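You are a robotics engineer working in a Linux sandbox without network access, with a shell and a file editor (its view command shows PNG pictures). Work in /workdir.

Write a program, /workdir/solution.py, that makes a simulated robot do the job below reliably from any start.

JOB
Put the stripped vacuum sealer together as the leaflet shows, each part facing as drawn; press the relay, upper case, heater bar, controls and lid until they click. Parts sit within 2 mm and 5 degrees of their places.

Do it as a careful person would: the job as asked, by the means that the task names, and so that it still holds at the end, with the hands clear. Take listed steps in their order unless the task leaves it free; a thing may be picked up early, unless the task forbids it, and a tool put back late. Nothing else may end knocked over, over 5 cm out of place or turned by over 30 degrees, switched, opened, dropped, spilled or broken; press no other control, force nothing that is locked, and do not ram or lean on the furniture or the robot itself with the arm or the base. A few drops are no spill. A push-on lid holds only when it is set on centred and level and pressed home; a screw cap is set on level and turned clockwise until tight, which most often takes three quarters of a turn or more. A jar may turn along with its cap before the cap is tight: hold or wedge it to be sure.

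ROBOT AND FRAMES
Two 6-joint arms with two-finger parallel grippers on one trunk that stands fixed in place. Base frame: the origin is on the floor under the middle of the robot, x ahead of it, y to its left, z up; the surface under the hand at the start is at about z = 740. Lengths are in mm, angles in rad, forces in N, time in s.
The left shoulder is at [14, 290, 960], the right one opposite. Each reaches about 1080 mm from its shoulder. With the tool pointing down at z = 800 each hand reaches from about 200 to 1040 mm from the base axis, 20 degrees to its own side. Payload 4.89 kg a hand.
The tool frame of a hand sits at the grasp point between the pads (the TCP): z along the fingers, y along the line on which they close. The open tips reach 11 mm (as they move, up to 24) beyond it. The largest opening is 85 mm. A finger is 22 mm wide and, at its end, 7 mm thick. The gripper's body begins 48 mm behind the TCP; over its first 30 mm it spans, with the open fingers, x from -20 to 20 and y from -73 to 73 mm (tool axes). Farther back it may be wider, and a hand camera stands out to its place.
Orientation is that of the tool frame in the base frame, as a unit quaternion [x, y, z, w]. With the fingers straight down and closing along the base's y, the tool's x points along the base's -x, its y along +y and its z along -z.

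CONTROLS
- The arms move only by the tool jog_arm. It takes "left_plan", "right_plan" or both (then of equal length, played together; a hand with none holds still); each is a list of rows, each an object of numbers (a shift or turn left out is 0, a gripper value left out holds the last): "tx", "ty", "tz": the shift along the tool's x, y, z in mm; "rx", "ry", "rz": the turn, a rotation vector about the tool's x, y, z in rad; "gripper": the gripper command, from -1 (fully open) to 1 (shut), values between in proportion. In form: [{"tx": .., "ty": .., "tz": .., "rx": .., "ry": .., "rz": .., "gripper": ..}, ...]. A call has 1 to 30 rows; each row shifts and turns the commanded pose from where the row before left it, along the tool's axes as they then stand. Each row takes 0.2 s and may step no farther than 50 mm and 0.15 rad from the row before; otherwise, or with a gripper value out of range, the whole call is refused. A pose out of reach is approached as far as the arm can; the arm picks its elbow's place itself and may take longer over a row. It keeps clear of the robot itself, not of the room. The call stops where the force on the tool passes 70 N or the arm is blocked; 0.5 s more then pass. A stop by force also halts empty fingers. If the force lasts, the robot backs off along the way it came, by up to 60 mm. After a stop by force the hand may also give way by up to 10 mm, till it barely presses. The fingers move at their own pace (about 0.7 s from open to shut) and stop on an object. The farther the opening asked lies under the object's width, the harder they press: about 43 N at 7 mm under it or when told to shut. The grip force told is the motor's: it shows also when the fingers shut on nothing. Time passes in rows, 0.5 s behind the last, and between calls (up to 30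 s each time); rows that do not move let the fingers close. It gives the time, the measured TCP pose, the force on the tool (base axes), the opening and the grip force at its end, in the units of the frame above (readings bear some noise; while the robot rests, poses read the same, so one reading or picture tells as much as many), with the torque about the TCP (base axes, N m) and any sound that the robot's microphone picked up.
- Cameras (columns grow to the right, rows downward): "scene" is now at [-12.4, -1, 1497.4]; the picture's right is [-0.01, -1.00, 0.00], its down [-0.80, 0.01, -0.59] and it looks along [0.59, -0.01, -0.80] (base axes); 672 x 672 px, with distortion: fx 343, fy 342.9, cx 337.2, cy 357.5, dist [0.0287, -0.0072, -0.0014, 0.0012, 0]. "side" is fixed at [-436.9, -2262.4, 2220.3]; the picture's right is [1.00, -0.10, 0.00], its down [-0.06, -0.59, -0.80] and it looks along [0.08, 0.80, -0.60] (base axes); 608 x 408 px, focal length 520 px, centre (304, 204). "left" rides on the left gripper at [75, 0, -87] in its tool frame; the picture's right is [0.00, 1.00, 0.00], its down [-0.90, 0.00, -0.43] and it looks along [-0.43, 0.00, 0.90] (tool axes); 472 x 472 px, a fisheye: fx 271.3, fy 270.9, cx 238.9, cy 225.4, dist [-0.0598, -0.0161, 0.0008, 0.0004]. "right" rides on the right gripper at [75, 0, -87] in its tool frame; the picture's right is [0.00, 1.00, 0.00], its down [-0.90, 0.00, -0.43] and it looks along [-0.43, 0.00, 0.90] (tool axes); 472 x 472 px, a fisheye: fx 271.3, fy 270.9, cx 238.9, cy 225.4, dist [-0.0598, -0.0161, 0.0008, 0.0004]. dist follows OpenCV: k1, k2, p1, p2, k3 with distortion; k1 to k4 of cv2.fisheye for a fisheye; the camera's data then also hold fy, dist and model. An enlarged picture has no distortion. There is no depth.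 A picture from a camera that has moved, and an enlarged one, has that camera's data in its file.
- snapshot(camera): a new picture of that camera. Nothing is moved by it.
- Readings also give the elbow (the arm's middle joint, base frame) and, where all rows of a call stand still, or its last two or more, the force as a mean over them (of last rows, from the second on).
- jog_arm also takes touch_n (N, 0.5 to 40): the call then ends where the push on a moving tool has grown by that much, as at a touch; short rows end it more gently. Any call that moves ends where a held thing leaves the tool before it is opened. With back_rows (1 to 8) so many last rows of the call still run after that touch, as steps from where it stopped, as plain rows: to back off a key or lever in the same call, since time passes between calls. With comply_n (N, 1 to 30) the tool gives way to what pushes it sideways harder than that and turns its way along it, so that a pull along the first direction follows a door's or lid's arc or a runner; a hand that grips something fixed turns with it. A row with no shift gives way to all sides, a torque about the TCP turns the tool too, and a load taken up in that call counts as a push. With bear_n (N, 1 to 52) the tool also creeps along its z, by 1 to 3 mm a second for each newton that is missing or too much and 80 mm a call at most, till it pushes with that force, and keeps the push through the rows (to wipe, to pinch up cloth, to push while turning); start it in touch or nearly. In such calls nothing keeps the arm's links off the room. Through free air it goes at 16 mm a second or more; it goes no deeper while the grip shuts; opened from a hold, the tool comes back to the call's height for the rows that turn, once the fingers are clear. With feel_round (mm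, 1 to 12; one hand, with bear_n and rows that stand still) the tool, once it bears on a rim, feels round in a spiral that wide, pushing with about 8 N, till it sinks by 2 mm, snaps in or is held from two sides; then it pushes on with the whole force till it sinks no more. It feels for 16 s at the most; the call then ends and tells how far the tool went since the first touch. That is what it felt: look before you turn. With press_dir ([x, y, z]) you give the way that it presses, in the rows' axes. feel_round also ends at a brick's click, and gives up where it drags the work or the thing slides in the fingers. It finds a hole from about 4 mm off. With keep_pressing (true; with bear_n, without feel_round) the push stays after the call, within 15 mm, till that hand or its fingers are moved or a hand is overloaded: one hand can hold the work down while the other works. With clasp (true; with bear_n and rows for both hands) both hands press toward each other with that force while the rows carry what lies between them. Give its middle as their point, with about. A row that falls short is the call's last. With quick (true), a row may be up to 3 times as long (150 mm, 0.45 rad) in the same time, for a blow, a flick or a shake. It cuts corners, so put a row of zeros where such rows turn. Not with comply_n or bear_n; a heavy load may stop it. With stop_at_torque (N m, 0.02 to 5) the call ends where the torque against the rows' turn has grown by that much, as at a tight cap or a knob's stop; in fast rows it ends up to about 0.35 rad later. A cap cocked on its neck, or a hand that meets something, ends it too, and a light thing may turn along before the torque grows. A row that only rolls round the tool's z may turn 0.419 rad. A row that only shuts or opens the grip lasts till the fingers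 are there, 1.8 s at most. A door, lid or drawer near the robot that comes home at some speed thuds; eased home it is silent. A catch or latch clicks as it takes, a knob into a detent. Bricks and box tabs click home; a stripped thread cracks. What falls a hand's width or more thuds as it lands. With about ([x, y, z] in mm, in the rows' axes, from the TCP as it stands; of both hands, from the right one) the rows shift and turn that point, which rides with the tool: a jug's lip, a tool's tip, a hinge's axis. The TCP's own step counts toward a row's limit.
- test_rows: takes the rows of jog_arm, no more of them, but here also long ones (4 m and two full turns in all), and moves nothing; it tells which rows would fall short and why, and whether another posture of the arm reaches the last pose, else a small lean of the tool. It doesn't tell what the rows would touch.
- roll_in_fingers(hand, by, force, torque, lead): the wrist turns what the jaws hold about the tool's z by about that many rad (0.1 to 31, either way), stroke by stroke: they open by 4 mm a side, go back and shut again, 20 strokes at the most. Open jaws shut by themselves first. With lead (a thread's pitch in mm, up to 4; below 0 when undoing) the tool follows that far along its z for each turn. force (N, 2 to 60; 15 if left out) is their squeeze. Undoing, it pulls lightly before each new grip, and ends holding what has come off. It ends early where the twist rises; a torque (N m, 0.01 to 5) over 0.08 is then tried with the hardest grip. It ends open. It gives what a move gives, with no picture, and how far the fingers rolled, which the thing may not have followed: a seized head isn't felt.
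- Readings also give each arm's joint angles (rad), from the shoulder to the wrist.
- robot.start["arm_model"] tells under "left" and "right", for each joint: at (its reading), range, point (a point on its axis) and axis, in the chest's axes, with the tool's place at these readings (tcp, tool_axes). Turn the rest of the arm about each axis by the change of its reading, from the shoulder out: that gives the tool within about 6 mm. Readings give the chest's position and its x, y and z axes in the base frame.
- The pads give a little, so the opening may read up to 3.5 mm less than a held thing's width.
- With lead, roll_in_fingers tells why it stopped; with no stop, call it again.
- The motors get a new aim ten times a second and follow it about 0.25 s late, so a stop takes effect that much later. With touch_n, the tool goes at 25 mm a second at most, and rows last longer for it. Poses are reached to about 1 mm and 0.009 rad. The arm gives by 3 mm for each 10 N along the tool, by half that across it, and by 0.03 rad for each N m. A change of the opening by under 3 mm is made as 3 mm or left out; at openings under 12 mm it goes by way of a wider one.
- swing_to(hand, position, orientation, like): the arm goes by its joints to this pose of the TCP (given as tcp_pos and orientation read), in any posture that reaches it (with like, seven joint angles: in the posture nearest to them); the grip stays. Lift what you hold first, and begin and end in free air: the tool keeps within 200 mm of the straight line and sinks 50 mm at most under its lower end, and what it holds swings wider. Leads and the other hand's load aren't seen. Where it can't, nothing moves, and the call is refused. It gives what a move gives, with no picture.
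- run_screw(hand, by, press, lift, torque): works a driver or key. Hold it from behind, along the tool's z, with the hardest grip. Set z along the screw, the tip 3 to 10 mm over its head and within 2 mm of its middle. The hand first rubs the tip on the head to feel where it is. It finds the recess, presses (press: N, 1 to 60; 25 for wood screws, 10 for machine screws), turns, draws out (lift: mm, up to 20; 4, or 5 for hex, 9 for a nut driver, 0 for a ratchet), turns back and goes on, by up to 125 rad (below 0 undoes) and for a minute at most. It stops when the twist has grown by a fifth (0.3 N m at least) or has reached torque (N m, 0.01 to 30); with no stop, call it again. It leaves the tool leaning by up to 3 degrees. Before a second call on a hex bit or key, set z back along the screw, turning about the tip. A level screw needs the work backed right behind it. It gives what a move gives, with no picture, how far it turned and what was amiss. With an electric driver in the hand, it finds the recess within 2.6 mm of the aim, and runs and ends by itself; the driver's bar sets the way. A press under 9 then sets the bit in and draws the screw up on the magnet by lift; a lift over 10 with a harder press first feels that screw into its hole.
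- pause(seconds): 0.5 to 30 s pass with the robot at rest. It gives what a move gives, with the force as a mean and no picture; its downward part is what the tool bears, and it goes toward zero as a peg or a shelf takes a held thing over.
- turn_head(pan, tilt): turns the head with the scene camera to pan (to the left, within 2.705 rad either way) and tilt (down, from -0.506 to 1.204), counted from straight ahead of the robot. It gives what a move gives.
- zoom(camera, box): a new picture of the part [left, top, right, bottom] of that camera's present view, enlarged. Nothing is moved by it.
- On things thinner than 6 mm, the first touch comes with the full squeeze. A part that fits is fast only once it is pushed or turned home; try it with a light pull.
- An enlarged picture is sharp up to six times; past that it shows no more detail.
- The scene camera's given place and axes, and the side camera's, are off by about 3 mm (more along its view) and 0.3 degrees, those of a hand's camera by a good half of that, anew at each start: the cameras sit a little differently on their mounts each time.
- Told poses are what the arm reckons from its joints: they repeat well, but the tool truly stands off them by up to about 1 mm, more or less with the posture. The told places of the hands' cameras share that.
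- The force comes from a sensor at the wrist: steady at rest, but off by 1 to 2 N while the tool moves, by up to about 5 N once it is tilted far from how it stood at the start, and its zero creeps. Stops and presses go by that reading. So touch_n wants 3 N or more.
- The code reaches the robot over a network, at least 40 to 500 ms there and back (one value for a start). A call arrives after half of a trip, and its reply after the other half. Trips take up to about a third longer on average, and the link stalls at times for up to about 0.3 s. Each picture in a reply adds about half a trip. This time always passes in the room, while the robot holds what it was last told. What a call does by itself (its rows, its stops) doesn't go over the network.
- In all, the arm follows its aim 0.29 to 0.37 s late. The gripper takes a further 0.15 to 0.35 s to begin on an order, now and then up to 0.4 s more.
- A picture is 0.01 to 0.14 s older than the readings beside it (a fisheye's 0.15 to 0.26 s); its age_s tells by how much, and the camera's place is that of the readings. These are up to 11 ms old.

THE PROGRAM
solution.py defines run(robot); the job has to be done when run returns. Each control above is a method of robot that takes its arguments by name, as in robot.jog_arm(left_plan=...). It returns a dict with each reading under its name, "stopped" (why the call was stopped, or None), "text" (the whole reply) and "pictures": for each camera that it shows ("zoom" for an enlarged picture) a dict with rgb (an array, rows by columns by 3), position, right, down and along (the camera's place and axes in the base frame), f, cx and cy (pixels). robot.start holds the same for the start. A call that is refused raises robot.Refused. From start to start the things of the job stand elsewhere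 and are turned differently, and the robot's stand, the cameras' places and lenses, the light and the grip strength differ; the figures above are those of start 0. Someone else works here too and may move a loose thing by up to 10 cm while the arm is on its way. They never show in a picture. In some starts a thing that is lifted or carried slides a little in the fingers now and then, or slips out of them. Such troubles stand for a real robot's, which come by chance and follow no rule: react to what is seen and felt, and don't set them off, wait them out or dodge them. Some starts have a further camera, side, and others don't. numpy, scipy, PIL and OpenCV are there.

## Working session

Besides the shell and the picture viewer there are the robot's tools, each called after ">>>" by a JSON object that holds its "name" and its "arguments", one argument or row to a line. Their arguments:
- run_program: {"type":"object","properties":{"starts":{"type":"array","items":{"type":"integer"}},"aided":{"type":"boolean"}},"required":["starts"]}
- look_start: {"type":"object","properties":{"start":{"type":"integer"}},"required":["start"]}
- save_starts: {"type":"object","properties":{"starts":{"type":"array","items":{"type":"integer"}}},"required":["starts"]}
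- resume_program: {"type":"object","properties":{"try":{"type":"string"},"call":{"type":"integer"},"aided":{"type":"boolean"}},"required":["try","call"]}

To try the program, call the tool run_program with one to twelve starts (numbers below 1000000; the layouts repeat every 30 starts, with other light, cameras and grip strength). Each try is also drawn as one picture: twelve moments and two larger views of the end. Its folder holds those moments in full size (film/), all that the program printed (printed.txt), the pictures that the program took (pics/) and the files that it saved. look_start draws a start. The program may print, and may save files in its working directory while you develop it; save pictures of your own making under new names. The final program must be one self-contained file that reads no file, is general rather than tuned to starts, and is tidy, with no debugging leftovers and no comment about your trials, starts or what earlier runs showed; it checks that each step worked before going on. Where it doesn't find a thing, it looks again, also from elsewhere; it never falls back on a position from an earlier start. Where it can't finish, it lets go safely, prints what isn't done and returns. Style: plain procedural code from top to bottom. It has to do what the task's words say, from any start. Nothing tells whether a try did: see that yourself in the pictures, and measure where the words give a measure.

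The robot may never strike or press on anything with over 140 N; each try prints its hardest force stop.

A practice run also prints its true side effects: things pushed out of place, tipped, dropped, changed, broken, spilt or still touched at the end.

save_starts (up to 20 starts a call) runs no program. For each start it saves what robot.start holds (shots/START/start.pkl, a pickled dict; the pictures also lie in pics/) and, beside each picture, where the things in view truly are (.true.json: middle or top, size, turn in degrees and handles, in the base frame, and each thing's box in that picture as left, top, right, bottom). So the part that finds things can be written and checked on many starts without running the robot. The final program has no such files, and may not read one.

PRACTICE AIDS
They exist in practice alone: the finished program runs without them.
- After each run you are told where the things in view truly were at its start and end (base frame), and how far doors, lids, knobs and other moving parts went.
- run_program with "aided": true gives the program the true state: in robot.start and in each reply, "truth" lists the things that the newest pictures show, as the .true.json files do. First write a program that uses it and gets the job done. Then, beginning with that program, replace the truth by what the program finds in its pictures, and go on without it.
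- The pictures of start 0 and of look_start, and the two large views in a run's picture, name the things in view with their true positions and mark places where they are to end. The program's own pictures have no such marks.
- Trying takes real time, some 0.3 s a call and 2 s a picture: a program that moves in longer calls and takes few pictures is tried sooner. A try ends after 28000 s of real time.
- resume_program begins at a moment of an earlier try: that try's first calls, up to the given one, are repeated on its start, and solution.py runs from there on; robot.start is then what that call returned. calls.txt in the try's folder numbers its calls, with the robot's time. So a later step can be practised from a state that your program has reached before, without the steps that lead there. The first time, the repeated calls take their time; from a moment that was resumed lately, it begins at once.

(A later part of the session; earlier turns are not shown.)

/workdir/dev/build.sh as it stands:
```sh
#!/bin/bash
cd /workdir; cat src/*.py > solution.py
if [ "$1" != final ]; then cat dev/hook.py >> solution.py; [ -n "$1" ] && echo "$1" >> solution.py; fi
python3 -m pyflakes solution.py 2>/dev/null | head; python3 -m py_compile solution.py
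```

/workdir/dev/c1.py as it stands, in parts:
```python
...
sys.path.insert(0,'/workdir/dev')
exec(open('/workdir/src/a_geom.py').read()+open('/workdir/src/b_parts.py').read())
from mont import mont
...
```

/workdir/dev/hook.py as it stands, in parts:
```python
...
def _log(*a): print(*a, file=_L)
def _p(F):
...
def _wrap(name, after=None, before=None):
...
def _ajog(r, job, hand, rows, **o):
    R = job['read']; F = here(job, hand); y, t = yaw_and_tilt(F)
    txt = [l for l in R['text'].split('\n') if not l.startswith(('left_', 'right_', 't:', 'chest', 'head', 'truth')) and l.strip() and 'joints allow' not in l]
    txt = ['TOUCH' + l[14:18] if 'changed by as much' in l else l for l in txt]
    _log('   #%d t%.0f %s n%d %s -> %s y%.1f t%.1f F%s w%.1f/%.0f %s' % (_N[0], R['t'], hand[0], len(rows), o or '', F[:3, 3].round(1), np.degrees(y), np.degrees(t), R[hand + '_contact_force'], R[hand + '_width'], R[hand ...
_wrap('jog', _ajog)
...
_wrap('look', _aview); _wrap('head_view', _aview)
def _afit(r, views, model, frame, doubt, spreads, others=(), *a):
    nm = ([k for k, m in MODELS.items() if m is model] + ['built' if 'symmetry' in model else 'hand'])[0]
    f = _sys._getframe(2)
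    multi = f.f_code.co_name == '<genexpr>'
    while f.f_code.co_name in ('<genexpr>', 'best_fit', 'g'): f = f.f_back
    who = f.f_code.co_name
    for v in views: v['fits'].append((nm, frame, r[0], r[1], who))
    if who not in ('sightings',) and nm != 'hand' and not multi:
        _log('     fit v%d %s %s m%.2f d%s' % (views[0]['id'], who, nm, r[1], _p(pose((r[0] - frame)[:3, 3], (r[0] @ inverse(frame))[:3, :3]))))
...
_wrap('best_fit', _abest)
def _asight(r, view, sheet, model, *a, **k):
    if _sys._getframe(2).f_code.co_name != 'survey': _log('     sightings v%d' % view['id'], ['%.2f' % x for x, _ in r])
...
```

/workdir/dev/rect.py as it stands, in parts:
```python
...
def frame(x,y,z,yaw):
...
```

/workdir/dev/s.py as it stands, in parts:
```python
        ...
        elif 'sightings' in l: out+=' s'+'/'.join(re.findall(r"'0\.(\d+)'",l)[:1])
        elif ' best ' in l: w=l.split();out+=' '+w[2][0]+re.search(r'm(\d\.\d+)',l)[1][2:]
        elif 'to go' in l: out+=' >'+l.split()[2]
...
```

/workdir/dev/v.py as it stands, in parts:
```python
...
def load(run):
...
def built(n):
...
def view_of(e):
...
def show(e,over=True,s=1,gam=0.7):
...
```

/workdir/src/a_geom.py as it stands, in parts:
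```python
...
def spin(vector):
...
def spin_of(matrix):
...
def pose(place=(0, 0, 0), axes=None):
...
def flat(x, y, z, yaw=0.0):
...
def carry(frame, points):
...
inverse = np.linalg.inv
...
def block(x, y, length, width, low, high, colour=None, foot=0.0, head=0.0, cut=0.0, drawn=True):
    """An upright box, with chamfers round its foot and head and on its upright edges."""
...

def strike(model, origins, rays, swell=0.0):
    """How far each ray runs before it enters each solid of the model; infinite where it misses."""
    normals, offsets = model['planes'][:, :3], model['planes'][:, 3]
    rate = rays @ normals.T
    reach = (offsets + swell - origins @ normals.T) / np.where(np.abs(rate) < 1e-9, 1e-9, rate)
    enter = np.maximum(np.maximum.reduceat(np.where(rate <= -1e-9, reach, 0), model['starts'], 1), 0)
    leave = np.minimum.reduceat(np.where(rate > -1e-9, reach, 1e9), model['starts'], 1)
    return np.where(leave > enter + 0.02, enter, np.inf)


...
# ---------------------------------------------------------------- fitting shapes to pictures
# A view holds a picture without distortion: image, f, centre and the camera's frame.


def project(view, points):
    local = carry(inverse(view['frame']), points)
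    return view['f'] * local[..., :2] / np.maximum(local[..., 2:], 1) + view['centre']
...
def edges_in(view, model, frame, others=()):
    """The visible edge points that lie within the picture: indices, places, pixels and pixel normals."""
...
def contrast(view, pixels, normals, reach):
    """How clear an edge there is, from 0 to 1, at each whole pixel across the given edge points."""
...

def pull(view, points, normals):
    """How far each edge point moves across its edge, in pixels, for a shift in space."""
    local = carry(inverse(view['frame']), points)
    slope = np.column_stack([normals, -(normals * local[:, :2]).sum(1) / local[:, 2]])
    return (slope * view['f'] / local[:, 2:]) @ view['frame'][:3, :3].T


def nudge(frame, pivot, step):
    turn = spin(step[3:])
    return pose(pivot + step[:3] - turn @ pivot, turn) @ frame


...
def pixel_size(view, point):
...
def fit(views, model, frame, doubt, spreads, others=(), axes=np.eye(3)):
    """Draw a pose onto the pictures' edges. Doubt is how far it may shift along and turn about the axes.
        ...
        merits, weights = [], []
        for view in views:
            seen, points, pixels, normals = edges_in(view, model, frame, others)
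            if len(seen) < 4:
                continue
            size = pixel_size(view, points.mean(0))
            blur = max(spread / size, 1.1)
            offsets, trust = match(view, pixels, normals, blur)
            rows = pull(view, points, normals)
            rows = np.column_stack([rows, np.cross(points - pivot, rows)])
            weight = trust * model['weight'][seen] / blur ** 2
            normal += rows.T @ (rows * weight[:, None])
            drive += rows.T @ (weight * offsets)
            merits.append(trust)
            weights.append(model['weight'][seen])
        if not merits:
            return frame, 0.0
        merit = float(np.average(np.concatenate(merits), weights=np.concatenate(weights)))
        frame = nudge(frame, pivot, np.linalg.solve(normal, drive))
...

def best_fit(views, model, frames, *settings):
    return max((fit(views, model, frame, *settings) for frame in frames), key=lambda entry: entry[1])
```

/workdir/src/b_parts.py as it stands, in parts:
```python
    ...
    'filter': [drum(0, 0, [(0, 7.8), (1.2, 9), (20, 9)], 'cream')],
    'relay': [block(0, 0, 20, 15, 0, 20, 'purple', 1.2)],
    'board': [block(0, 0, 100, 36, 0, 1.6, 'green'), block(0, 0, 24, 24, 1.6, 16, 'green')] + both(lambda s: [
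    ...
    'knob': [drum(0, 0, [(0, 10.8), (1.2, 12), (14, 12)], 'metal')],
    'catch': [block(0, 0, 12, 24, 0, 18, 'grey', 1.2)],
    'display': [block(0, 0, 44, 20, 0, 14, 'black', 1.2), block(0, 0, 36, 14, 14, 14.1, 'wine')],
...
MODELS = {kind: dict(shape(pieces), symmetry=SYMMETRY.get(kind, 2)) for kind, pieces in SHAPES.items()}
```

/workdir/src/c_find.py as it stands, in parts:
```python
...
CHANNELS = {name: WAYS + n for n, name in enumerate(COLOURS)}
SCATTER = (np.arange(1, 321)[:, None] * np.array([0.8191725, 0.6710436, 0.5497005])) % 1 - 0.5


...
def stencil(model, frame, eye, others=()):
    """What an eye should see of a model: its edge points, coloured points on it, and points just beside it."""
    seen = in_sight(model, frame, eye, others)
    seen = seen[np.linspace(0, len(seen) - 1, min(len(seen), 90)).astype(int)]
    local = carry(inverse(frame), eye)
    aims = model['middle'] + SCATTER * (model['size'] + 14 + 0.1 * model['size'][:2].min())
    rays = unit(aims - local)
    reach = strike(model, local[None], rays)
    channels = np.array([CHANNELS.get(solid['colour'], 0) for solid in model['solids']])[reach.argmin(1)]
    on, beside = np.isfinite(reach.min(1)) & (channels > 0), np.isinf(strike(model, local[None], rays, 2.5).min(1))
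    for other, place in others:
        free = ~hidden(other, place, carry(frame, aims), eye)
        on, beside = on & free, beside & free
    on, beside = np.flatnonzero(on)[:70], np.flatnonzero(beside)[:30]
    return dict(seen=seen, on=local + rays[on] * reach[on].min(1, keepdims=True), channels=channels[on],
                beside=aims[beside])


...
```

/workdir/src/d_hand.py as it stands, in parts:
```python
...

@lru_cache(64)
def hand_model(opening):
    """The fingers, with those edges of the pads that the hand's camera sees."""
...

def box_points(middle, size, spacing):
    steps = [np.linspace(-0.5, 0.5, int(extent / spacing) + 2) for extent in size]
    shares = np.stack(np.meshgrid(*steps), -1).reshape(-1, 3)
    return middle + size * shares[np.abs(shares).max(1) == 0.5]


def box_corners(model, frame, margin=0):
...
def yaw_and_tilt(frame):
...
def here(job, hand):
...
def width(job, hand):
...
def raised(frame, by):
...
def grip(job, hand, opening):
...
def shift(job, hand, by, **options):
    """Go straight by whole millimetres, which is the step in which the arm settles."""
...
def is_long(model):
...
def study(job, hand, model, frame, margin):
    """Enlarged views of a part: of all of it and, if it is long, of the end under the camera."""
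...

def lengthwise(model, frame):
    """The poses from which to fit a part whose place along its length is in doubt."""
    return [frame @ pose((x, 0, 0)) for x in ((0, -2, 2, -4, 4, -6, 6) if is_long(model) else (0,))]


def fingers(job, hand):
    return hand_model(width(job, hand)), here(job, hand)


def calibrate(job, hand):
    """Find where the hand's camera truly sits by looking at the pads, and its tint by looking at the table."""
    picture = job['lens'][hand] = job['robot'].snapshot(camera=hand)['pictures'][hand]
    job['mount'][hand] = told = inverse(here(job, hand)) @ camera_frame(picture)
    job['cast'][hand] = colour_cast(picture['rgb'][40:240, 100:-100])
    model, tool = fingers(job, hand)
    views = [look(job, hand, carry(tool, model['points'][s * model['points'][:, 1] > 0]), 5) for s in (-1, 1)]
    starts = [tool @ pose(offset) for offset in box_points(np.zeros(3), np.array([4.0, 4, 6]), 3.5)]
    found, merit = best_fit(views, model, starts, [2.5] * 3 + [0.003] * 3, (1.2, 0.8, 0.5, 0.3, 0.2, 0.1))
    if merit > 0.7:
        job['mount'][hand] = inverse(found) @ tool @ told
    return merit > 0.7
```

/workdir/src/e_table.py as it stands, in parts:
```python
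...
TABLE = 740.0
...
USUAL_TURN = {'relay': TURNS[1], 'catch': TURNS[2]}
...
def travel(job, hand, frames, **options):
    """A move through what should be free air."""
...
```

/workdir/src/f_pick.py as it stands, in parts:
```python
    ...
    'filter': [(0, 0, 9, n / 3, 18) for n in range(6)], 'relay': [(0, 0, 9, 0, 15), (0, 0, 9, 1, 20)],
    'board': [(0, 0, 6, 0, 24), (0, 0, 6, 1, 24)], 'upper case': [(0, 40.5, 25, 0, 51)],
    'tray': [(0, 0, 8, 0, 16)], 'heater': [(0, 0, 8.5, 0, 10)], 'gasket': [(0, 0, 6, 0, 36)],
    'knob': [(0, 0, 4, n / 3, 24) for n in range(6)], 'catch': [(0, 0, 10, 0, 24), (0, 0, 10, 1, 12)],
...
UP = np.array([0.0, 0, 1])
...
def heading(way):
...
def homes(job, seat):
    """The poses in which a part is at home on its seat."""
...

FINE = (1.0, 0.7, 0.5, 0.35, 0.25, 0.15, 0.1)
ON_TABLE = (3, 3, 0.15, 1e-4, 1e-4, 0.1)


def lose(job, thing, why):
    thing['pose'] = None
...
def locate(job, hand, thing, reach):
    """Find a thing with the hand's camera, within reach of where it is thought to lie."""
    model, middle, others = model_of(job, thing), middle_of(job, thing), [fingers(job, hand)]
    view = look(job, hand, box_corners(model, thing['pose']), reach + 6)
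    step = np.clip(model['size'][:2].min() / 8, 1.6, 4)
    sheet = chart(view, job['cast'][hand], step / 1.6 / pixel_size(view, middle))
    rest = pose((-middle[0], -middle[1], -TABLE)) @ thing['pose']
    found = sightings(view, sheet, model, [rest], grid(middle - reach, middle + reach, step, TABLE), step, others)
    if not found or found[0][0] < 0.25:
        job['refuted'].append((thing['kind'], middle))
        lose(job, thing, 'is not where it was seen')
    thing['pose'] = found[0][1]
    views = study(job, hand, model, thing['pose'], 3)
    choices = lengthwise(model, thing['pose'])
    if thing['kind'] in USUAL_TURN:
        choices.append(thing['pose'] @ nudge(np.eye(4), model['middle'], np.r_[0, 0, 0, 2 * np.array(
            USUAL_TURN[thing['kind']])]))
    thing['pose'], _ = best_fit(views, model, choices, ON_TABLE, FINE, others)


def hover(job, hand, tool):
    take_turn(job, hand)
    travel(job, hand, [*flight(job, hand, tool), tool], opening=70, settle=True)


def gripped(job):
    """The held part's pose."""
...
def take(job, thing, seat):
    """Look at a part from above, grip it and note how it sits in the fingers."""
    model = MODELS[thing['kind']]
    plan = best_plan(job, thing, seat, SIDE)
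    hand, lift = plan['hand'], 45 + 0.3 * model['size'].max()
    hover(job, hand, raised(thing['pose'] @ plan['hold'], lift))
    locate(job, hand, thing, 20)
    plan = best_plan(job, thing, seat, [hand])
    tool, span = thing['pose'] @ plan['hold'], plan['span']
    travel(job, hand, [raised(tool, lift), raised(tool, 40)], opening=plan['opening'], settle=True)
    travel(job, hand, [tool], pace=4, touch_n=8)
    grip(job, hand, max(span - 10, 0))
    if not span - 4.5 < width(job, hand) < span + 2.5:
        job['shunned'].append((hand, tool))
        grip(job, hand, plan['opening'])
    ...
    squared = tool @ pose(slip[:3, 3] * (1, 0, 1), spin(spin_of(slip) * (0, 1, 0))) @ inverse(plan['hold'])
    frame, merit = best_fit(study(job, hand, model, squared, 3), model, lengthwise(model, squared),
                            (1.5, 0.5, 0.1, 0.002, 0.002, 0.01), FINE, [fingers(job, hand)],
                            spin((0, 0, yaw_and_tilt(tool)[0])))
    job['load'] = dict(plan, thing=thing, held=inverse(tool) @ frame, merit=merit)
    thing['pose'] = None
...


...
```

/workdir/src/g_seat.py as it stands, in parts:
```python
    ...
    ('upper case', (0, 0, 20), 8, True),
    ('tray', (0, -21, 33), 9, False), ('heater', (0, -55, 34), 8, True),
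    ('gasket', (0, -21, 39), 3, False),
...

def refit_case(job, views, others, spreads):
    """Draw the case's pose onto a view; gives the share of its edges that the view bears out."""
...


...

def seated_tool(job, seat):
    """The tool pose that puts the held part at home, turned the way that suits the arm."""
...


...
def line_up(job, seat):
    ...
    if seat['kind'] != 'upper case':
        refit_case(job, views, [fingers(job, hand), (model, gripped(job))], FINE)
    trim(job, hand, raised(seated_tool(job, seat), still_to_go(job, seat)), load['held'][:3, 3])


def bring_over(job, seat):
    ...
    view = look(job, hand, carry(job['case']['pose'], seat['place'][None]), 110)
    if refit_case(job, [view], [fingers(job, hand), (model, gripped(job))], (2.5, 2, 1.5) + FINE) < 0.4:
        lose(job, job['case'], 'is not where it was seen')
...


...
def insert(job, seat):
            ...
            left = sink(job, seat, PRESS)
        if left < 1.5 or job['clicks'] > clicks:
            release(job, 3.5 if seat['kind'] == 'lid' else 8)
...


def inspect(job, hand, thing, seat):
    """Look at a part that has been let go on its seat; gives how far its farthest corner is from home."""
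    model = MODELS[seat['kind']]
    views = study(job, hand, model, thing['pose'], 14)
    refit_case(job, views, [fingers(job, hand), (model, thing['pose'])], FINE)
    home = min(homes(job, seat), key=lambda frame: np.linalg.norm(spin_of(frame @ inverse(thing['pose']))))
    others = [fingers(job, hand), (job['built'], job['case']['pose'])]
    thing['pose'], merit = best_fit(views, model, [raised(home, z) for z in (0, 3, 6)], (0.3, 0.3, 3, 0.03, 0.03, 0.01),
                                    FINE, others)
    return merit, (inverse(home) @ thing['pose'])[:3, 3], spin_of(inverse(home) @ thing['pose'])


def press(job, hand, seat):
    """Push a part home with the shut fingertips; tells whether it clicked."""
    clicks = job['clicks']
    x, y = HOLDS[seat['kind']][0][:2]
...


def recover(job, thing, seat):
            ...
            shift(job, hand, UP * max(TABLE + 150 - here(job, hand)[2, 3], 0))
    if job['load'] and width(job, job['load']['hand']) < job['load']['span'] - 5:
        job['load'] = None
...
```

```bash
cd /workdir; python3 - <<'E'
p='src/a_geom.py';s=open(p).read()
a=s.index('def pull(');b=s.index('def nudge')
s=s[:a]+'''def pull(view, points, normals, pivot):
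    """How far each edge point moves across its edge, in pixels, for a shift in space and a turn about the pivot."""
    local = carry(inverse(view['frame']), points)
    slope = np.column_stack([normals, -(normals * local[:, :2]).sum(1) / local[:, 2]])
    rows = (slope * view['f'] / local[:, 2:]) @ view['frame'][:3, :3].T
    return np.column_stack([rows, np.cross(points - pivot, rows)])


'''+s[b:]
s=s.replace('''            rows = pull(view, points, normals)
            rows = np.column_stack([rows, np.cross(points - pivot, rows)])
''','''            rows = pull(view, points, normals, pivot)
''')
a=s.index('def best_fit')
s=s[:a]+'''def scan(views, model, frame, reach, leeway, others, axes):
    """Of many poses within reach (shifts along and turns about the axes), the few whose edges match best."""
    pivot = carry(frame, model['middle'])
    steps = 2 * SCATTER * reach @ np.kron(np.eye(2), axes).T
    scores = np.zeros(len(steps))
    for view in views:
        seen, points, pixels, normals = edges_in(view, model, frame, others)
        some = slice(None, None, len(seen) // 700 + 1)
        if len(seen) >= 4:
            offsets = np.round(pull(view, points[some], normals[some], pivot) @ steps.T).astype(int).clip(-120, 120)
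            most, blur = np.abs(offsets).max() + 2, max(leeway / pixel_size(view, points.mean(0)), 0.8)
            clear = contrast(view, pixels[some], normals[some], most)[0]
            eased = np.max([np.roll(clear, k, 1) * np.exp(-0.5 * (k / blur) ** 2)
                            for k in range(-int(2.5 * blur), int(2.5 * blur) + 1)], 0)
            scores += model['weight'][seen][some] @ np.take_along_axis(eased, offsets + most, 1)
    corners, found = box_corners(model, np.eye(4)), []
    for step in steps[np.argsort(-scores * (1 - 0.02 * (SCATTER ** 2).sum(1)))[:150]]:
        tried = nudge(frame, pivot, step)
        if len(found) < 3 and all(np.abs(carry(tried - other, corners)).max() > 3 * leeway for other in found):
            found.append(tried)
    return found


def refine(views, model, frame, reach, others=(), axes=np.eye(3)):
    """The pose within reach of a given one that the views bear out best, and the share of its edges that they show."""
    reach = np.asarray(reach, float)
    doubt = np.maximum(reach, 1e-4) / 2
    return max((fit(views, model, start, doubt, (0.6, 0.45, 0.35, 0.25, 0.2, 0.15, 0.12), others, axes)
                for start in scan(views, model, frame, reach, 0.45, others, axes)), key=lambda entry: entry[1])
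'''
s=s.replace('''# A view holds a picture without distortion: image, f, centre and the camera's frame.

''','''# A view holds a picture without distortion: image, f, centre and the camera's frame.

SCATTER = (np.arange(5000)[:, None] * 1.1127757 ** -np.arange(1.0, 7) + 0.5) % 1 - 0.5

''')
d=open('src/d_hand.py').read()
a=d.index('def box_points');b=d.index('@lru_cache(64)\ndef hand_points')
s=s.replace('def strike(',d[a:b]+'def strike(')
d=d[:a]+d[b:]
open(p,'w').write(s)
a=d.index('def lengthwise');b=d.index('def fingers')
d=d[:a]+d[b:]
d=d.replace('''    starts = [tool @ pose(offset) for offset in box_points(np.zeros(3), np.array([4.0, 4, 6]), 3.5)]
    found, merit = best_fit(views, model, starts, [2.5] * 3 + [0.003] * 3, (1.2, 0.8, 0.5, 0.3, 0.2, 0.1))''','''    found, merit = refine(views, model, tool, (5, 5, 6, 0.004, 0.004, 0.004))''')
open('src/d_hand.py','w').write(d)
p='src/c_find.py';s=open(p).read()
s=s.replace("SCATTER = (np.arange(1, 321)[:, None] * np.array([0.8191725, 0.6710436, 0.5497005])) % 1 - 0.5\n","")
s=s.replace("SCATTER * (model","SCATTER[:320, ::2] * (model")
open(p,'w').write(s)
p='src/b_parts.py';s=open(p).read()
s=s.replace("block(0, 0, 20, 15, 0, 20, 'purple', 1.2)","block(0, 0, 20, 15, 0, 20, 'purple', 1.2)").replace("block(0, 0, 12, 24, 0, 18, 'grey', 1.2)","block(0, 0, 12, 24, 0, 18, 'grey', 1.2, 0.5, 0.5)")
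open(p,'w').write(s)
E
cat > dev/d6.py <<'E'
from v import *
from scipy.spatial import cKDTree
for dims in ((0,1,2),(0,1,5),(0,2,4),(2,3,4)):
    P=SCATTER[:,dims];Q=np.random.rand(5000,3)*.9-.45;print(dims,np.percentile(cKDTree(P).query(Q)[0],(50,99,100)).round(3)*100,end=' ')
P=SCATTER[:320,::2];print(np.percentile(cKDTree(P).query(Q)[0],(50,99,100)).round(3)*100)
for r,true in (('011_start1',flat(504.5,-17.6,740,np.radians(-92))),('011_start0',flat(542,-50,740,np.radians(-173)))):
  V=load(r)['views']
  for e in V[:36]:
    f=[x for x in e['fits'] if x[0] in('built','hand')]
    if not f or 'tool' not in e or e['tag'].startswith('insp'): continue
    v=view_of(e);t0=time.time()
    oth=[(hand_model(e['width']),e['tool'])]+[(MODELS[x[0]],x[2]) for x in e['fits'] if x[4]=='refit_load'][:1]
    if f[0][0]=='hand':
        F,m=refine([v,view_of(V[e['id']+1])],hand_model(e['width']),e['tool'],(5,5,6,.004,.004,.004));b=max(f,key=lambda x:x[3]);print('cal',m,b[3],(F-b[2])[:3,3]);continue
    F,m=refine([v],built(e['done']),flat(*f[-1][1][:2,3],740,heading(f[-1][1][:3,0])),(4,4,.3,0,0,.035),oth)
    D=inverse(true)@F;D0=inverse(true)@f[-1][2]
    print(e['id'],e['tag'],'old %.2f'%f[-1][3],D0[:2,3],'%.2f'%np.degrees(heading(D0[:3,0])),'new %.2f'%m,D[:3,3],'%.2f'%np.degrees(heading(D[:3,0])),'%.1fs'%(time.time()-t0))
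E
python3 dev/d6.py
```

```text
(0, 1, 2) [3.5 5.4 5.9] (0, 1, 5) [2.9 4.4 5.1] (0, 2, 4) [3.3 5.4 5.6] (2, 3, 4) [3.  4.9 5.5] [ 9.7 20.4 32.1]
cal 0.9054919940242924 0.9061056069673522 [-0.   -0.   -0.01]
cal 0.9583973033847346 0.9061056069673522 [-0.3  -0.21  0.51]
cal 0.9131944690399745 0.9209795080079306 [-0.    0.01  0.02]
cal 0.9426168711256397 0.9209795080079306 [-0.15 -0.09  0.27]
5 locate:valve old 0.30 [ 1.52 -3.4 ] 178.50 new 0.36 [-1.2  -0.45  0.12] -179.85 0.5s
6 locate:valve old 0.41 [3.91 0.53] 1.59 new 0.58 [ 0.29 -0.18  0.06] 0.18 0.4s
7 locate:valve old 0.41 [3.91 0.53] 1.59 new 0.51 [-0.38  0.36 -0.38] 0.15 0.5s
11 bring_over:valve old 0.42 [-0.6  -0.24] 1.11 new 0.60 [-0.21 -0.64 -0.03] 0.19 0.3s
12 line_up:valve old 0.28 [-0.79  0.64] 0.71 new 0.43 [0.05 0.02 0.13] -0.08 0.1s
13 line_up:valve old 0.36 [-0.67  1.73] 0.60 new 0.42 [ 0.27 -0.08  0.07] -0.13 0.1s
18 bring_over:pump old 0.44 [-0.56  0.61] 0.29 new 0.50 [-0.54 -0.79  0.44] 0.21 0.4s
19 line_up:pump old 0.37 [0.07 0.69] 0.49 new 0.60 [-0.01 -0.87  0.32] 0.22 0.2s
24 bring_over:transformer old 0.60 [0.26 0.34] 0.17 new 0.58 [0.26 0.35 0.01] 0.17 0.4s
25 line_up:transformer old 0.52 [0.12 0.34] 0.17 new 0.53 [0.15 0.41 0.03] 0.23 0.1s
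30 bring_over:pipe old 0.50 [0.18 0.01] 0.14 new 0.48 [-0.05 -0.03  0.28] 0.18 0.5s
31 line_up:pipe old 0.59 [ 0.44 -0.28] -0.01 new 0.60 [ 0.4  -0.28  0.25] -0.01 0.3s
cal 0.8431661886650751 0.8542483611364647 [0.01 0.   0.03]
cal 0.9224440727060674 0.8542483611364647 [-0.46 -0.21  0.34]
cal 0.9130088738422112 0.9073808038541431 [ 0.   -0.   -0.01]
cal 0.9687546824818342 0.9073808038541431 [-0.42 -0.28  0.75]
5 locate:valve old 0.23 [ 6.82 -0.89] 179.85 new 0.24 [ 7.98 -0.48  0.03] 179.88 0.4s
6 locate:valve old 0.45 [ 3.77 -0.54] 0.11 new 0.60 [ 0.14 -0.67  0.01] 0.17 0.4s
7 locate:valve old 0.45 [ 3.77 -0.54] 0.11 new 0.56 [-0.66 -0.35 -0.02] -0.08 0.4s
11 bring_over:valve old 0.70 [-0.53 -0.32] 0.12 new 0.67 [-0.53 -0.25  0.05] 0.05 0.3s
12 line_up:valve old 0.49 [-0.35  0.02] 0.16 new 0.50 [-0.66  0.92  0.07] -0.30 0.1s
17 bring_over:pump old 0.68 [-0.01  0.15] -0.02 new 0.60 [0.02 0.26 0.33] -0.07 0.4s
18 line_up:pump old 0.64 [-0.15 -0.03] 0.15 new 0.64 [-0.12 -0.02  0.16] 0.19 0.2s
23 bring_over:transformer old 0.66 [-0.36  0.13] 0.25 new 0.58 [-0.39  0.17  0.17] 0.26 0.4s
24 line_up:transformer old 0.57 [0.65 0.25] 0.28 new 0.68 [1.29 0.81 0.47] 0.55 0.1s
29 bring_over:pipe old 0.72 [-0.4 -0.4] 0.17 new 0.65 [-0.37 -0.39  0.11] 0.11 0.7s
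30 line_up:pipe old 0.65 [-0.6   0.16] 0.06 new 0.66 [-0.5   0.22  0.28] 0.03 0.3s
35 bring_over:filter old 0.75 [-0.57  0.15] 0.31 new 0.69 [-0.54  0.14  0.2 ] 0.30 0.6s
```

```bash
cd /workdir; python3 - <<'E'
p='src/f_pick.py';s=open(p).read()
s=s.replace("'board': [(0, 0, 6, 0, 24), (0, 0, 6, 1, 24)]","'board': [(0, 0, 6, 0, 24)]")
s=s.replace("'tray': [(0, 0, 8, 0, 16)]","'tray': [(0, 0, 7.5, 0, 16)]")
s=s.replace('''FINE = (1.0, 0.7, 0.5, 0.35, 0.25, 0.15, 0.1)
ON_TABLE = (3, 3, 0.15, 1e-4, 1e-4, 0.1)


''','''SQUEEZE = {'gasket': 6}


''')
a=s.index("    thing['pose'] = found[0][1]");b=s.index('def hover')
s=s[:a]+'''    views = study(job, hand, model, found[0][1], 4)
    choices = [frame for rating, frame in found[:3] if rating > 0.6 * found[0][0]]
    if thing['kind'] in USUAL_TURN:
        over = np.r_[0, 0, 0, 2 * np.array(USUAL_TURN[thing['kind']])]
        choices = [choices[0], choices[0] @ nudge(np.eye(4), model['middle'], over)]
    doubt = (7 if is_long(model) else 3, 3, 0, 0, 0, 8 / model['size'].max())
    thing['pose'], _ = max((refine(views, model, frame, doubt, others, spin((0, 0, heading(frame[:3, 0]))))
                            for frame in choices), key=lambda entry: entry[1])


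'''+s[b:]
s=s.replace("    grip(job, hand, max(span - 10, 0))\n","    grip(job, hand, max(span - SQUEEZE.get(thing['kind'], 10), 0))\n")
s=s.replace("span - 4.5 < width","span - 4.8 < width")
s=s.replace('''    frame, merit = best_fit(study(job, hand, model, squared, 3), model, lengthwise(model, squared),
                            (1.5, 0.5, 0.1, 0.002, 0.002, 0.01), FINE, [fingers(job, hand)],
                            spin((0, 0, yaw_and_tilt(tool)[0])))
    job['load'] = dict(plan, thing=thing, held=inverse(tool) @ frame, merit=merit)''','''    frame, merit = refine(study(job, hand, model, squared, 4), model, squared, (3, 0.8, 0, 0, 0, 0.012),
                          [fingers(job, hand)], spin((0, 0, yaw_and_tilt(tool)[0])))
    job['load'] = dict(plan, thing=thing, held=inverse(tool) @ frame, merit=merit, width=width(job, hand))''')
s=s.replace('''    travel(job, hand, [raised(tool, lift), raised(tool, 40)], opening=plan['opening'], settle=True)''','''    travel(job, hand, [raised(tool, lift), raised(tool, 40)], opening=plan['opening'], settle=True)''')
open(p,'w').write(s)

p='src/g_seat.py';s=open(p).read()
s=s.replace("(0, -21, 33), 9,","(0, -21, 34), 8,")
a=s.index('def refit_case');b=s.index('def seated_tool')
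s=s[:a]+'''def refit_case(job, views, others, reach):
    """Draw the case's pose onto the views; gives the share of its edges that they bear out."""
    frame, merit = refine(views, job['built'], job['case']['pose'], (reach, reach, 0, 0, 0, reach ** 2 / 600), others)
    job['case']['pose'] = flat(*frame[:2, 3], TABLE, heading(frame[:3, 0]))
    return merit


def refit_load(job, views):
    """See whether the held part has slid in the fingers."""
    load = job['load']
    hand, model = load['hand'], MODELS[load['thing']['kind']]
    tool, others = here(job, hand), [fingers(job, hand)]
    _, merit = refine(views, model, gripped(job), (0.3, 0.3, 0.3, 0.002, 0.002, 0.002), others)
    frame, slid = refine(views, model, gripped(job), (5, 0.3, 5, 0.002, 5 / model['size'].max(), 0.004), others,
                         tool[:3, :3])
    if slid > merit + 0.1:
        load['held'] = inverse(tool) @ frame


'''+s[b:]
s=s.replace("(model, gripped(job))], FINE)","(model, gripped(job))], 1.8)").replace("(2.5, 2, 1.5) + FINE) < 0.4","4) < 0.35")
s=s.replace("if left < 1.5 or job['clicks'] > clicks:","if left < min(2.4, seat['depth'] - 1.5) or job['clicks'] > clicks:")
a=s.index('def inspect');b=s.index('def press')
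s=s[:a]+'''def inspect(job, hand, thing, seat):
    """Look at a part that has been let go on its seat; gives how far its farthest corner is from home."""
    model = MODELS[seat['kind']]
    if is_long(model):
        shift(job, hand, 10 * UP - 60 * job['case']['pose'][:3, 1], settle=True)
    views = study(job, hand, model, thing['pose'], 14)
    refit_case(job, views, [fingers(job, hand), (model, thing['pose'])], 1.8)
    home = min(homes(job, seat), key=lambda frame: np.linalg.norm(spin_of(frame @ inverse(thing['pose']))))
    others = [fingers(job, hand), (job['built'], job['case']['pose'])]
    reach = (0.5, 0.5, 4, 0.04, min(8 / model['size'][0], 0.06), 0.8 / model['size'][0])
    thing['pose'], merit = refine(views, model, raised(home, 2), reach, others, home[:3, :3])
    return merit, (inverse(home) @ thing['pose'])[:3, 3], spin_of(inverse(home) @ thing['pose'])


'''+s[b:]
s=s.replace("< job['load']['span'] - 5:","< job['load']['width'] - 2:")
open(p,'w').write(s)

p='dev/hook.py';s=open(p).read()
a=s.index('def _afit');b=s.index('def _asight')
s=s[:a]+'''def _afit(r, views, model, frame, *a):
    nm = ([k for k, m in MODELS.items() if m is model] + ['built' if 'symmetry' in model else 'hand'])[0]
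    f = _sys._getframe(2)
    while f.f_code.co_name in ('<genexpr>', 'g'): f = f.f_back
    who = f.f_code.co_name
    for v in views: v['fits'].append((nm, frame, r[0], r[1], who))
    _log('     best v%d %s %s m%.2f d%s' % (views[0]['id'], who, nm, r[1], _p(pose(carry(r[0], model['middle']) - carry(frame, model['middle']), (r[0] @ inverse(frame))[:3, :3]))))
_wrap('refine', _afit)
'''+s[b:]
s=s.replace("' | '.join(txt)[:300]","' | '.join(txt)[:600]")
open(p,'w').write(s)
p='dev/s.py';s=open(p).read()
s=s.replace("out+=' '+w[2][0]+","out+=' '+{'refit_case':'C','refit_load':'h'}.get(w[2],w[2][0])+")
open(p,'w').write(s)
E
dev/build.sh
```

```text
(no output)
```

>>> {"name": "run_program", "arguments": {
  "starts": [0,2]
}}

```text
start 0: the program ran to its end; ended at 1062 s after 508 calls; force stops 0; side effects: none; picture: runs/012_start0/film.png
truly, at the start (base frame, mm): lower case middle [542.0, -50.0, 754.0], turned -173.0 degrees; transformer middle [463.0, -365.0, 759.0], turned -179.0 degrees; small pump middle [618.0, -453.0, 757.0], turned -41.0 degrees; air valve middle [508.0, -288.0, 757.0], turned -26.0 degrees; air filter middle [579.0, -276.0, 750.0], turned 5.0 degrees; air pipe middle [823.0, -459.0, 748.0], turned 33.0 degrees; control board middle [760.0, -324.0, 748.0], turned -89.0 degrees; drip tray middle [644.0, 440.0, 747.0], turned 27.0 degrees; oblong gasket middle [779.0, 247.0, 746.0], turned 173.0 degrees; relay middle [700.0, -324.0, 747.0], turned 82.0 degrees; upper case middle [796.0, -44.0, 766.0], turned -89.0 degrees; heater bar middle [632.0, 316.0, 746.0], turned -6.0 degrees; lid catch middle [665.0, -286.0, 746.0], turned 93.0 degrees; lid catch middle [745.0, -414.0, 746.0], turned 51.0 degrees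; green key top middle [894.0, -340.0, 747.0], turned 78.0 degrees; orange key top middle [886.0, -403.0, 747.0], turned 154.0 degrees
truly, at the end (base frame, mm): lower case middle [542.0, -49.0, 754.0], turned -173.0 degrees; transformer middle [640.0, -78.0, 765.0], turned -172.0 degrees; small pump middle [548.0, -89.0, 763.0], turned -173.0 degrees; air valve middle [459.0, -100.0, 763.0], turned 7.0 degrees; air filter middle [440.0, -37.0, 756.0], turned 9.0 degrees; air pipe middle [489.0, -96.0, 781.0], turned 7.0 degrees; control board middle [591.0, -18.0, 759.0], turned 7.0 degrees; drip tray middle [541.0, -29.0, 783.0], turned 7.0 degrees; oblong gasket middle [539.0, -29.0, 784.0], turned 7.0 degrees; relay middle [492.0, -30.0, 756.0], turned 7.0 degrees; upper case middle [542.0, -49.0, 786.0], turned -173.0 degrees; heater bar middle [536.0, 5.0, 780.0], turned 7.0 degrees; lid catch middle [645.0, -225.0, 749.0], turned -176.0 degrees; lid catch middle [667.0, -4.0, 783.0], turned -173.0 degrees; green key top middle [894.0, -340.0, 747.0], turned 78.0 degrees; orange key top middle [886.0, -403.0, 747.0], turned 154.0 degrees
the tray did not go into its seat; trying again
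the fingers missed the heater; trying again
the left hand was stopped on its way; trying again
the catch is not where it was seen; trying again
the right hand did not reach its aim; trying again
the catch is not where it was seen; trying again
the catch is not where it was seen; trying again
the catch is not where it was seen; trying again
Not fitted: catch, blue key, orange key, green key, display, lid

start 2: the program ran to its end; ended at 767 s after 323 calls; force stops 0; side effects: none; picture: runs/012_start2/film.png
truly, at the start (base frame, mm): lower case middle [578.0, 135.0, 754.0], turned -90.0 degrees; transformer middle [505.0, -67.0, 759.0], turned -108.0 degrees; small pump middle [806.0, -247.0, 757.0], turned 164.0 degrees; air valve middle [591.0, -266.0, 757.0], turned -100.0 degrees; air filter middle [816.0, -172.0, 750.0], turned 21.0 degrees; air pipe middle [754.0, -65.0, 748.0], turned -67.0 degrees; control board middle [466.0, -135.0, 748.0], turned 4.0 degrees; drip tray middle [510.0, 572.0, 747.0], turned 46.0 degrees; oblong gasket middle [466.0, 448.0, 746.0], turned 169.0 degrees; relay middle [653.0, -221.0, 747.0], turned -178.0 degrees; upper case middle [739.0, 151.0, 766.0], turned -89.0 degrees; heater bar middle [751.0, 517.0, 746.0], turned -13.0 degrees; lid catch middle [693.0, -184.0, 746.0], turned -144.0 degrees; lid catch middle [457.0, -359.0, 746.0], turned -166.0 degrees; green key top middle [604.0, -166.0, 747.0], turned 109.0 degrees; orange key top middle [446.0, -235.0, 747.0], turned 41.0 degrees
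truly, at the end (base frame, mm): lower case middle [578.0, 135.0, 754.0], turned -90.0 degrees; transformer middle [618.0, 228.0, 765.0], turned -90.0 degrees; small pump middle [618.0, 135.0, 763.0], turned -90.0 degrees; air valve middle [619.0, 45.0, 763.0], turned -90.0 degrees; air filter middle [553.0, 35.0, 756.0], turned 29.0 degrees; air pipe middle [619.0, 76.0, 781.0], turned -90.0 degrees; control board middle [553.0, 186.0, 759.0], turned -90.0 degrees; drip tray middle [557.0, 135.0, 781.0], turned 90.0 degrees; oblong gasket middle [558.0, 133.0, 786.0], turned 90.0 degrees; relay middle [553.0, 87.0, 756.0], turned 90.0 degrees; upper case middle [578.0, 135.0, 786.0], turned -90.0 degrees; heater bar middle [523.0, 135.0, 780.0], turned -90.0 degrees; lid catch middle [693.0, -184.0, 746.0], turned -144.0 degrees; lid catch middle [457.0, -359.0, 746.0], turned -166.0 degrees; green key top middle [604.0, -166.0, 747.0], turned 109.0 degrees; orange key top middle [446.0, -235.0, 747.0], turned 41.0 degrees
the knob is not where it was seen; trying again
the knob is not where it was seen; trying again
the knob is not where it was seen; trying again
Not fitted: knob, catch, catch, blue key, orange key, green key, display, lid
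```

```bash
cd /workdir; python3 dev/s.py 012 | cut -c1-330
```

```text
# 012_start0
 c91 c91 SURVEY
valve@18: s44 l58 l52 l52 s56 l74 t61 T C69 h63 h67 C43 >11.2 >-0.2 C40 i80 [z0.8 r0.1,0.6]
pump@39: s35 l65 l66 t65 T C67 h67 h69 C65 >10.8 >-0.5 C58 i68 [z0.1 r-0.4,0.5]
transformer@55: s36 l60 t62 T C66 h56 h57 C58 >10.5 >-0.6 C59 i62 [z0.8 r-0.1,-0.1]
pipe@71: s66 l88 t70 T C72 h72 h71 C67 >12.6 >0.1 C62 i87 [z-0.1 r-0.1,-0.1]
filter@87: s29 l81 t52 T C75 h66 h69 C44 >11.6 >-0.3 C43 i89 [z0.4 r-0.1,-0.2]
relay@103: Prt0 s62 l86 l69 Prt0 t83 T s74 l79 l59 t69 T C67 h60 h74 C75 >10.4 >-1.5 >-1.8 C65 i92 [z-0.8 r0.8,0.9] C69 i85 [z-1.0 r-0.1,1.6]
board@137: s47 l76 t78 T C63 h83 h85 C63 >12.9 >0.7 C57 i85 [z0.2 r-0.2,0.4]
upper case@153: s59 l80 l80 l79 t68 T C70 h83 h83 >12.4 >3.0 SNAP >1.7 C00 i84 [z0.8 r0.1,0.1]
tray@176: s89 l83 t78 T C74 h82 h84 C73 >12.7 >3.7 >3.7 h78 h84 C70 >12.6 >3.6 >2.8 h77 h83 C76 >12.1 >3.1 >3.0 h79 h83 C71 >11.8 >3.1 >3.0 !the tray did not go into its seat! s89 l78 t82 T C79 h81 h84 C71 >12.8 >1.8 >1.5 C70 i65 [z-2.0 r-0.2,-0.8]
heater@240: s64 l96 !the fingers missed the heater! Pls33 s64 l96 Pls33 t93 T C72 h90 h92 C70 >12.9 >2.4 SNAP >-0.2 C72 i91 [z-0.8 r-1.8,-0.7]
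gasket@271: s49 l71 t52 T C71 !the left hand was stopped on its way! s55 l67 t57 T C69 h48 h58 C70 >6.9 >-1.1 C70 i76 [z-2.1 r1.1,0.9]
knob@313: s43 l68 t60 T C79 h58 h60 C71 >15.4 >1.8 SNAP >-3.4 C70 i75 [z-1.3 r-0.4,-1.0]
catch@333: Prt1 s34 l55 l45 Prt1 t54 T s17 !the catch is not where it was seen! SURVEY no  catch s60 l77 l77 Prt1 s37 l62 l50 Prt18 !the right hand did not reach its aim! Prf40 s37 l72 l61 Prf40 t64 T Prt1 s39 l54 l41 Prt1 t52 T s34 l60 l55 t51 T C72 h56 h64 C66 >13.0 >1.1 SNAP >-1.4 C67 i63 [z0.5 r0.3,0.8]
catch@409: SURVEY s63 l78 s15 !the catch is not where it was seen! SURVEY s61 l77 l77 Plf46 s03 !the catch is not where it was seen! SURVEY no  catch SURVEY s60 l77 l77 Plf50 s08 !the catch is not where it was seen! SURVEY no  catch SURVEY no  catch SURVEY no  catch
end 711 s real, 508 calls, 164 views
# 012_start2
 c89 c93 SURVEY
valve@18: s44 l62 l54 l57 s57 l73 t55 T C57 h62 h67 C50 >11.4 >-0.3 C43 i79 [z1.4 r-0.0,-0.5]
pump@40: s36 l63 l60 l58 t65 T C60 h69 h70 C67 >12.2 >0.1 C64 i61 [z0.4 r0.3,0.3]
transformer@56: s35 l57 t50 T C59 h58 h60 C53 >11.5 >-0.7 C51 i61 [z0.2 r-1.2,-0.8]
pipe@73: s66 l80 t54 T C55 h57 h59 C64 >12.4 >-0.6 C59 i78 [z-0.4 r-0.2,0.2]
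filter@89: s79 l92 t65 T C62 h62 h68 C48 >9.6 >-0.8 C41 i81 [z0.2 r0.1,-0.3]
relay@106: Prt1 s69 l92 l58 Prt1 t76 T s87 l93 l50 t63 T C68 h80 h85 C74 >11.3 >1.4 SNAP >-0.2 C78 i84 [z-0.1 r-1.0,-1.2]
board@134: s57 l80 t80 T C53 h69 h70 C51 >13.0 >-0.6 C52 i79 [z0.0 r0.1,-0.1]
upper case@152: s65 l72 t64 T C56 h71 h73 >14.1 >2.7 SNAP >0.8 C00 i73 [z0.1 r0.5,0.2]
tray@175: s68 l80 t74 T C80 h77 h79 C76 >13.8 >-0.3 C73 i71 [z-1.9 r1.8,1.7]
heater@196: s55 l93 t90 T C73 h84 h85 C68 >12.3 >1.4 SNAP >-0.8 C71 i81 [z-1.3 r-0.1,-0.2]
gasket@218: s50 l74 t54 T C70 h50 h62 C69 >2.1 >-5.4 C73 i70 [z0.4 r0.3,2.1]
knob@239: s23 !the knob is not where it was seen! SURVEY no  knob SURVEY s64 l77 Prf54 s07 !the knob is not where it was seen! SURVEY s68 l77 Prf56 s07 !the knob is not where it was seen! SURVEY no  knob SURVEY no  knob SURVEY no  knob
end 533 s real, 323 calls, 108 views
```

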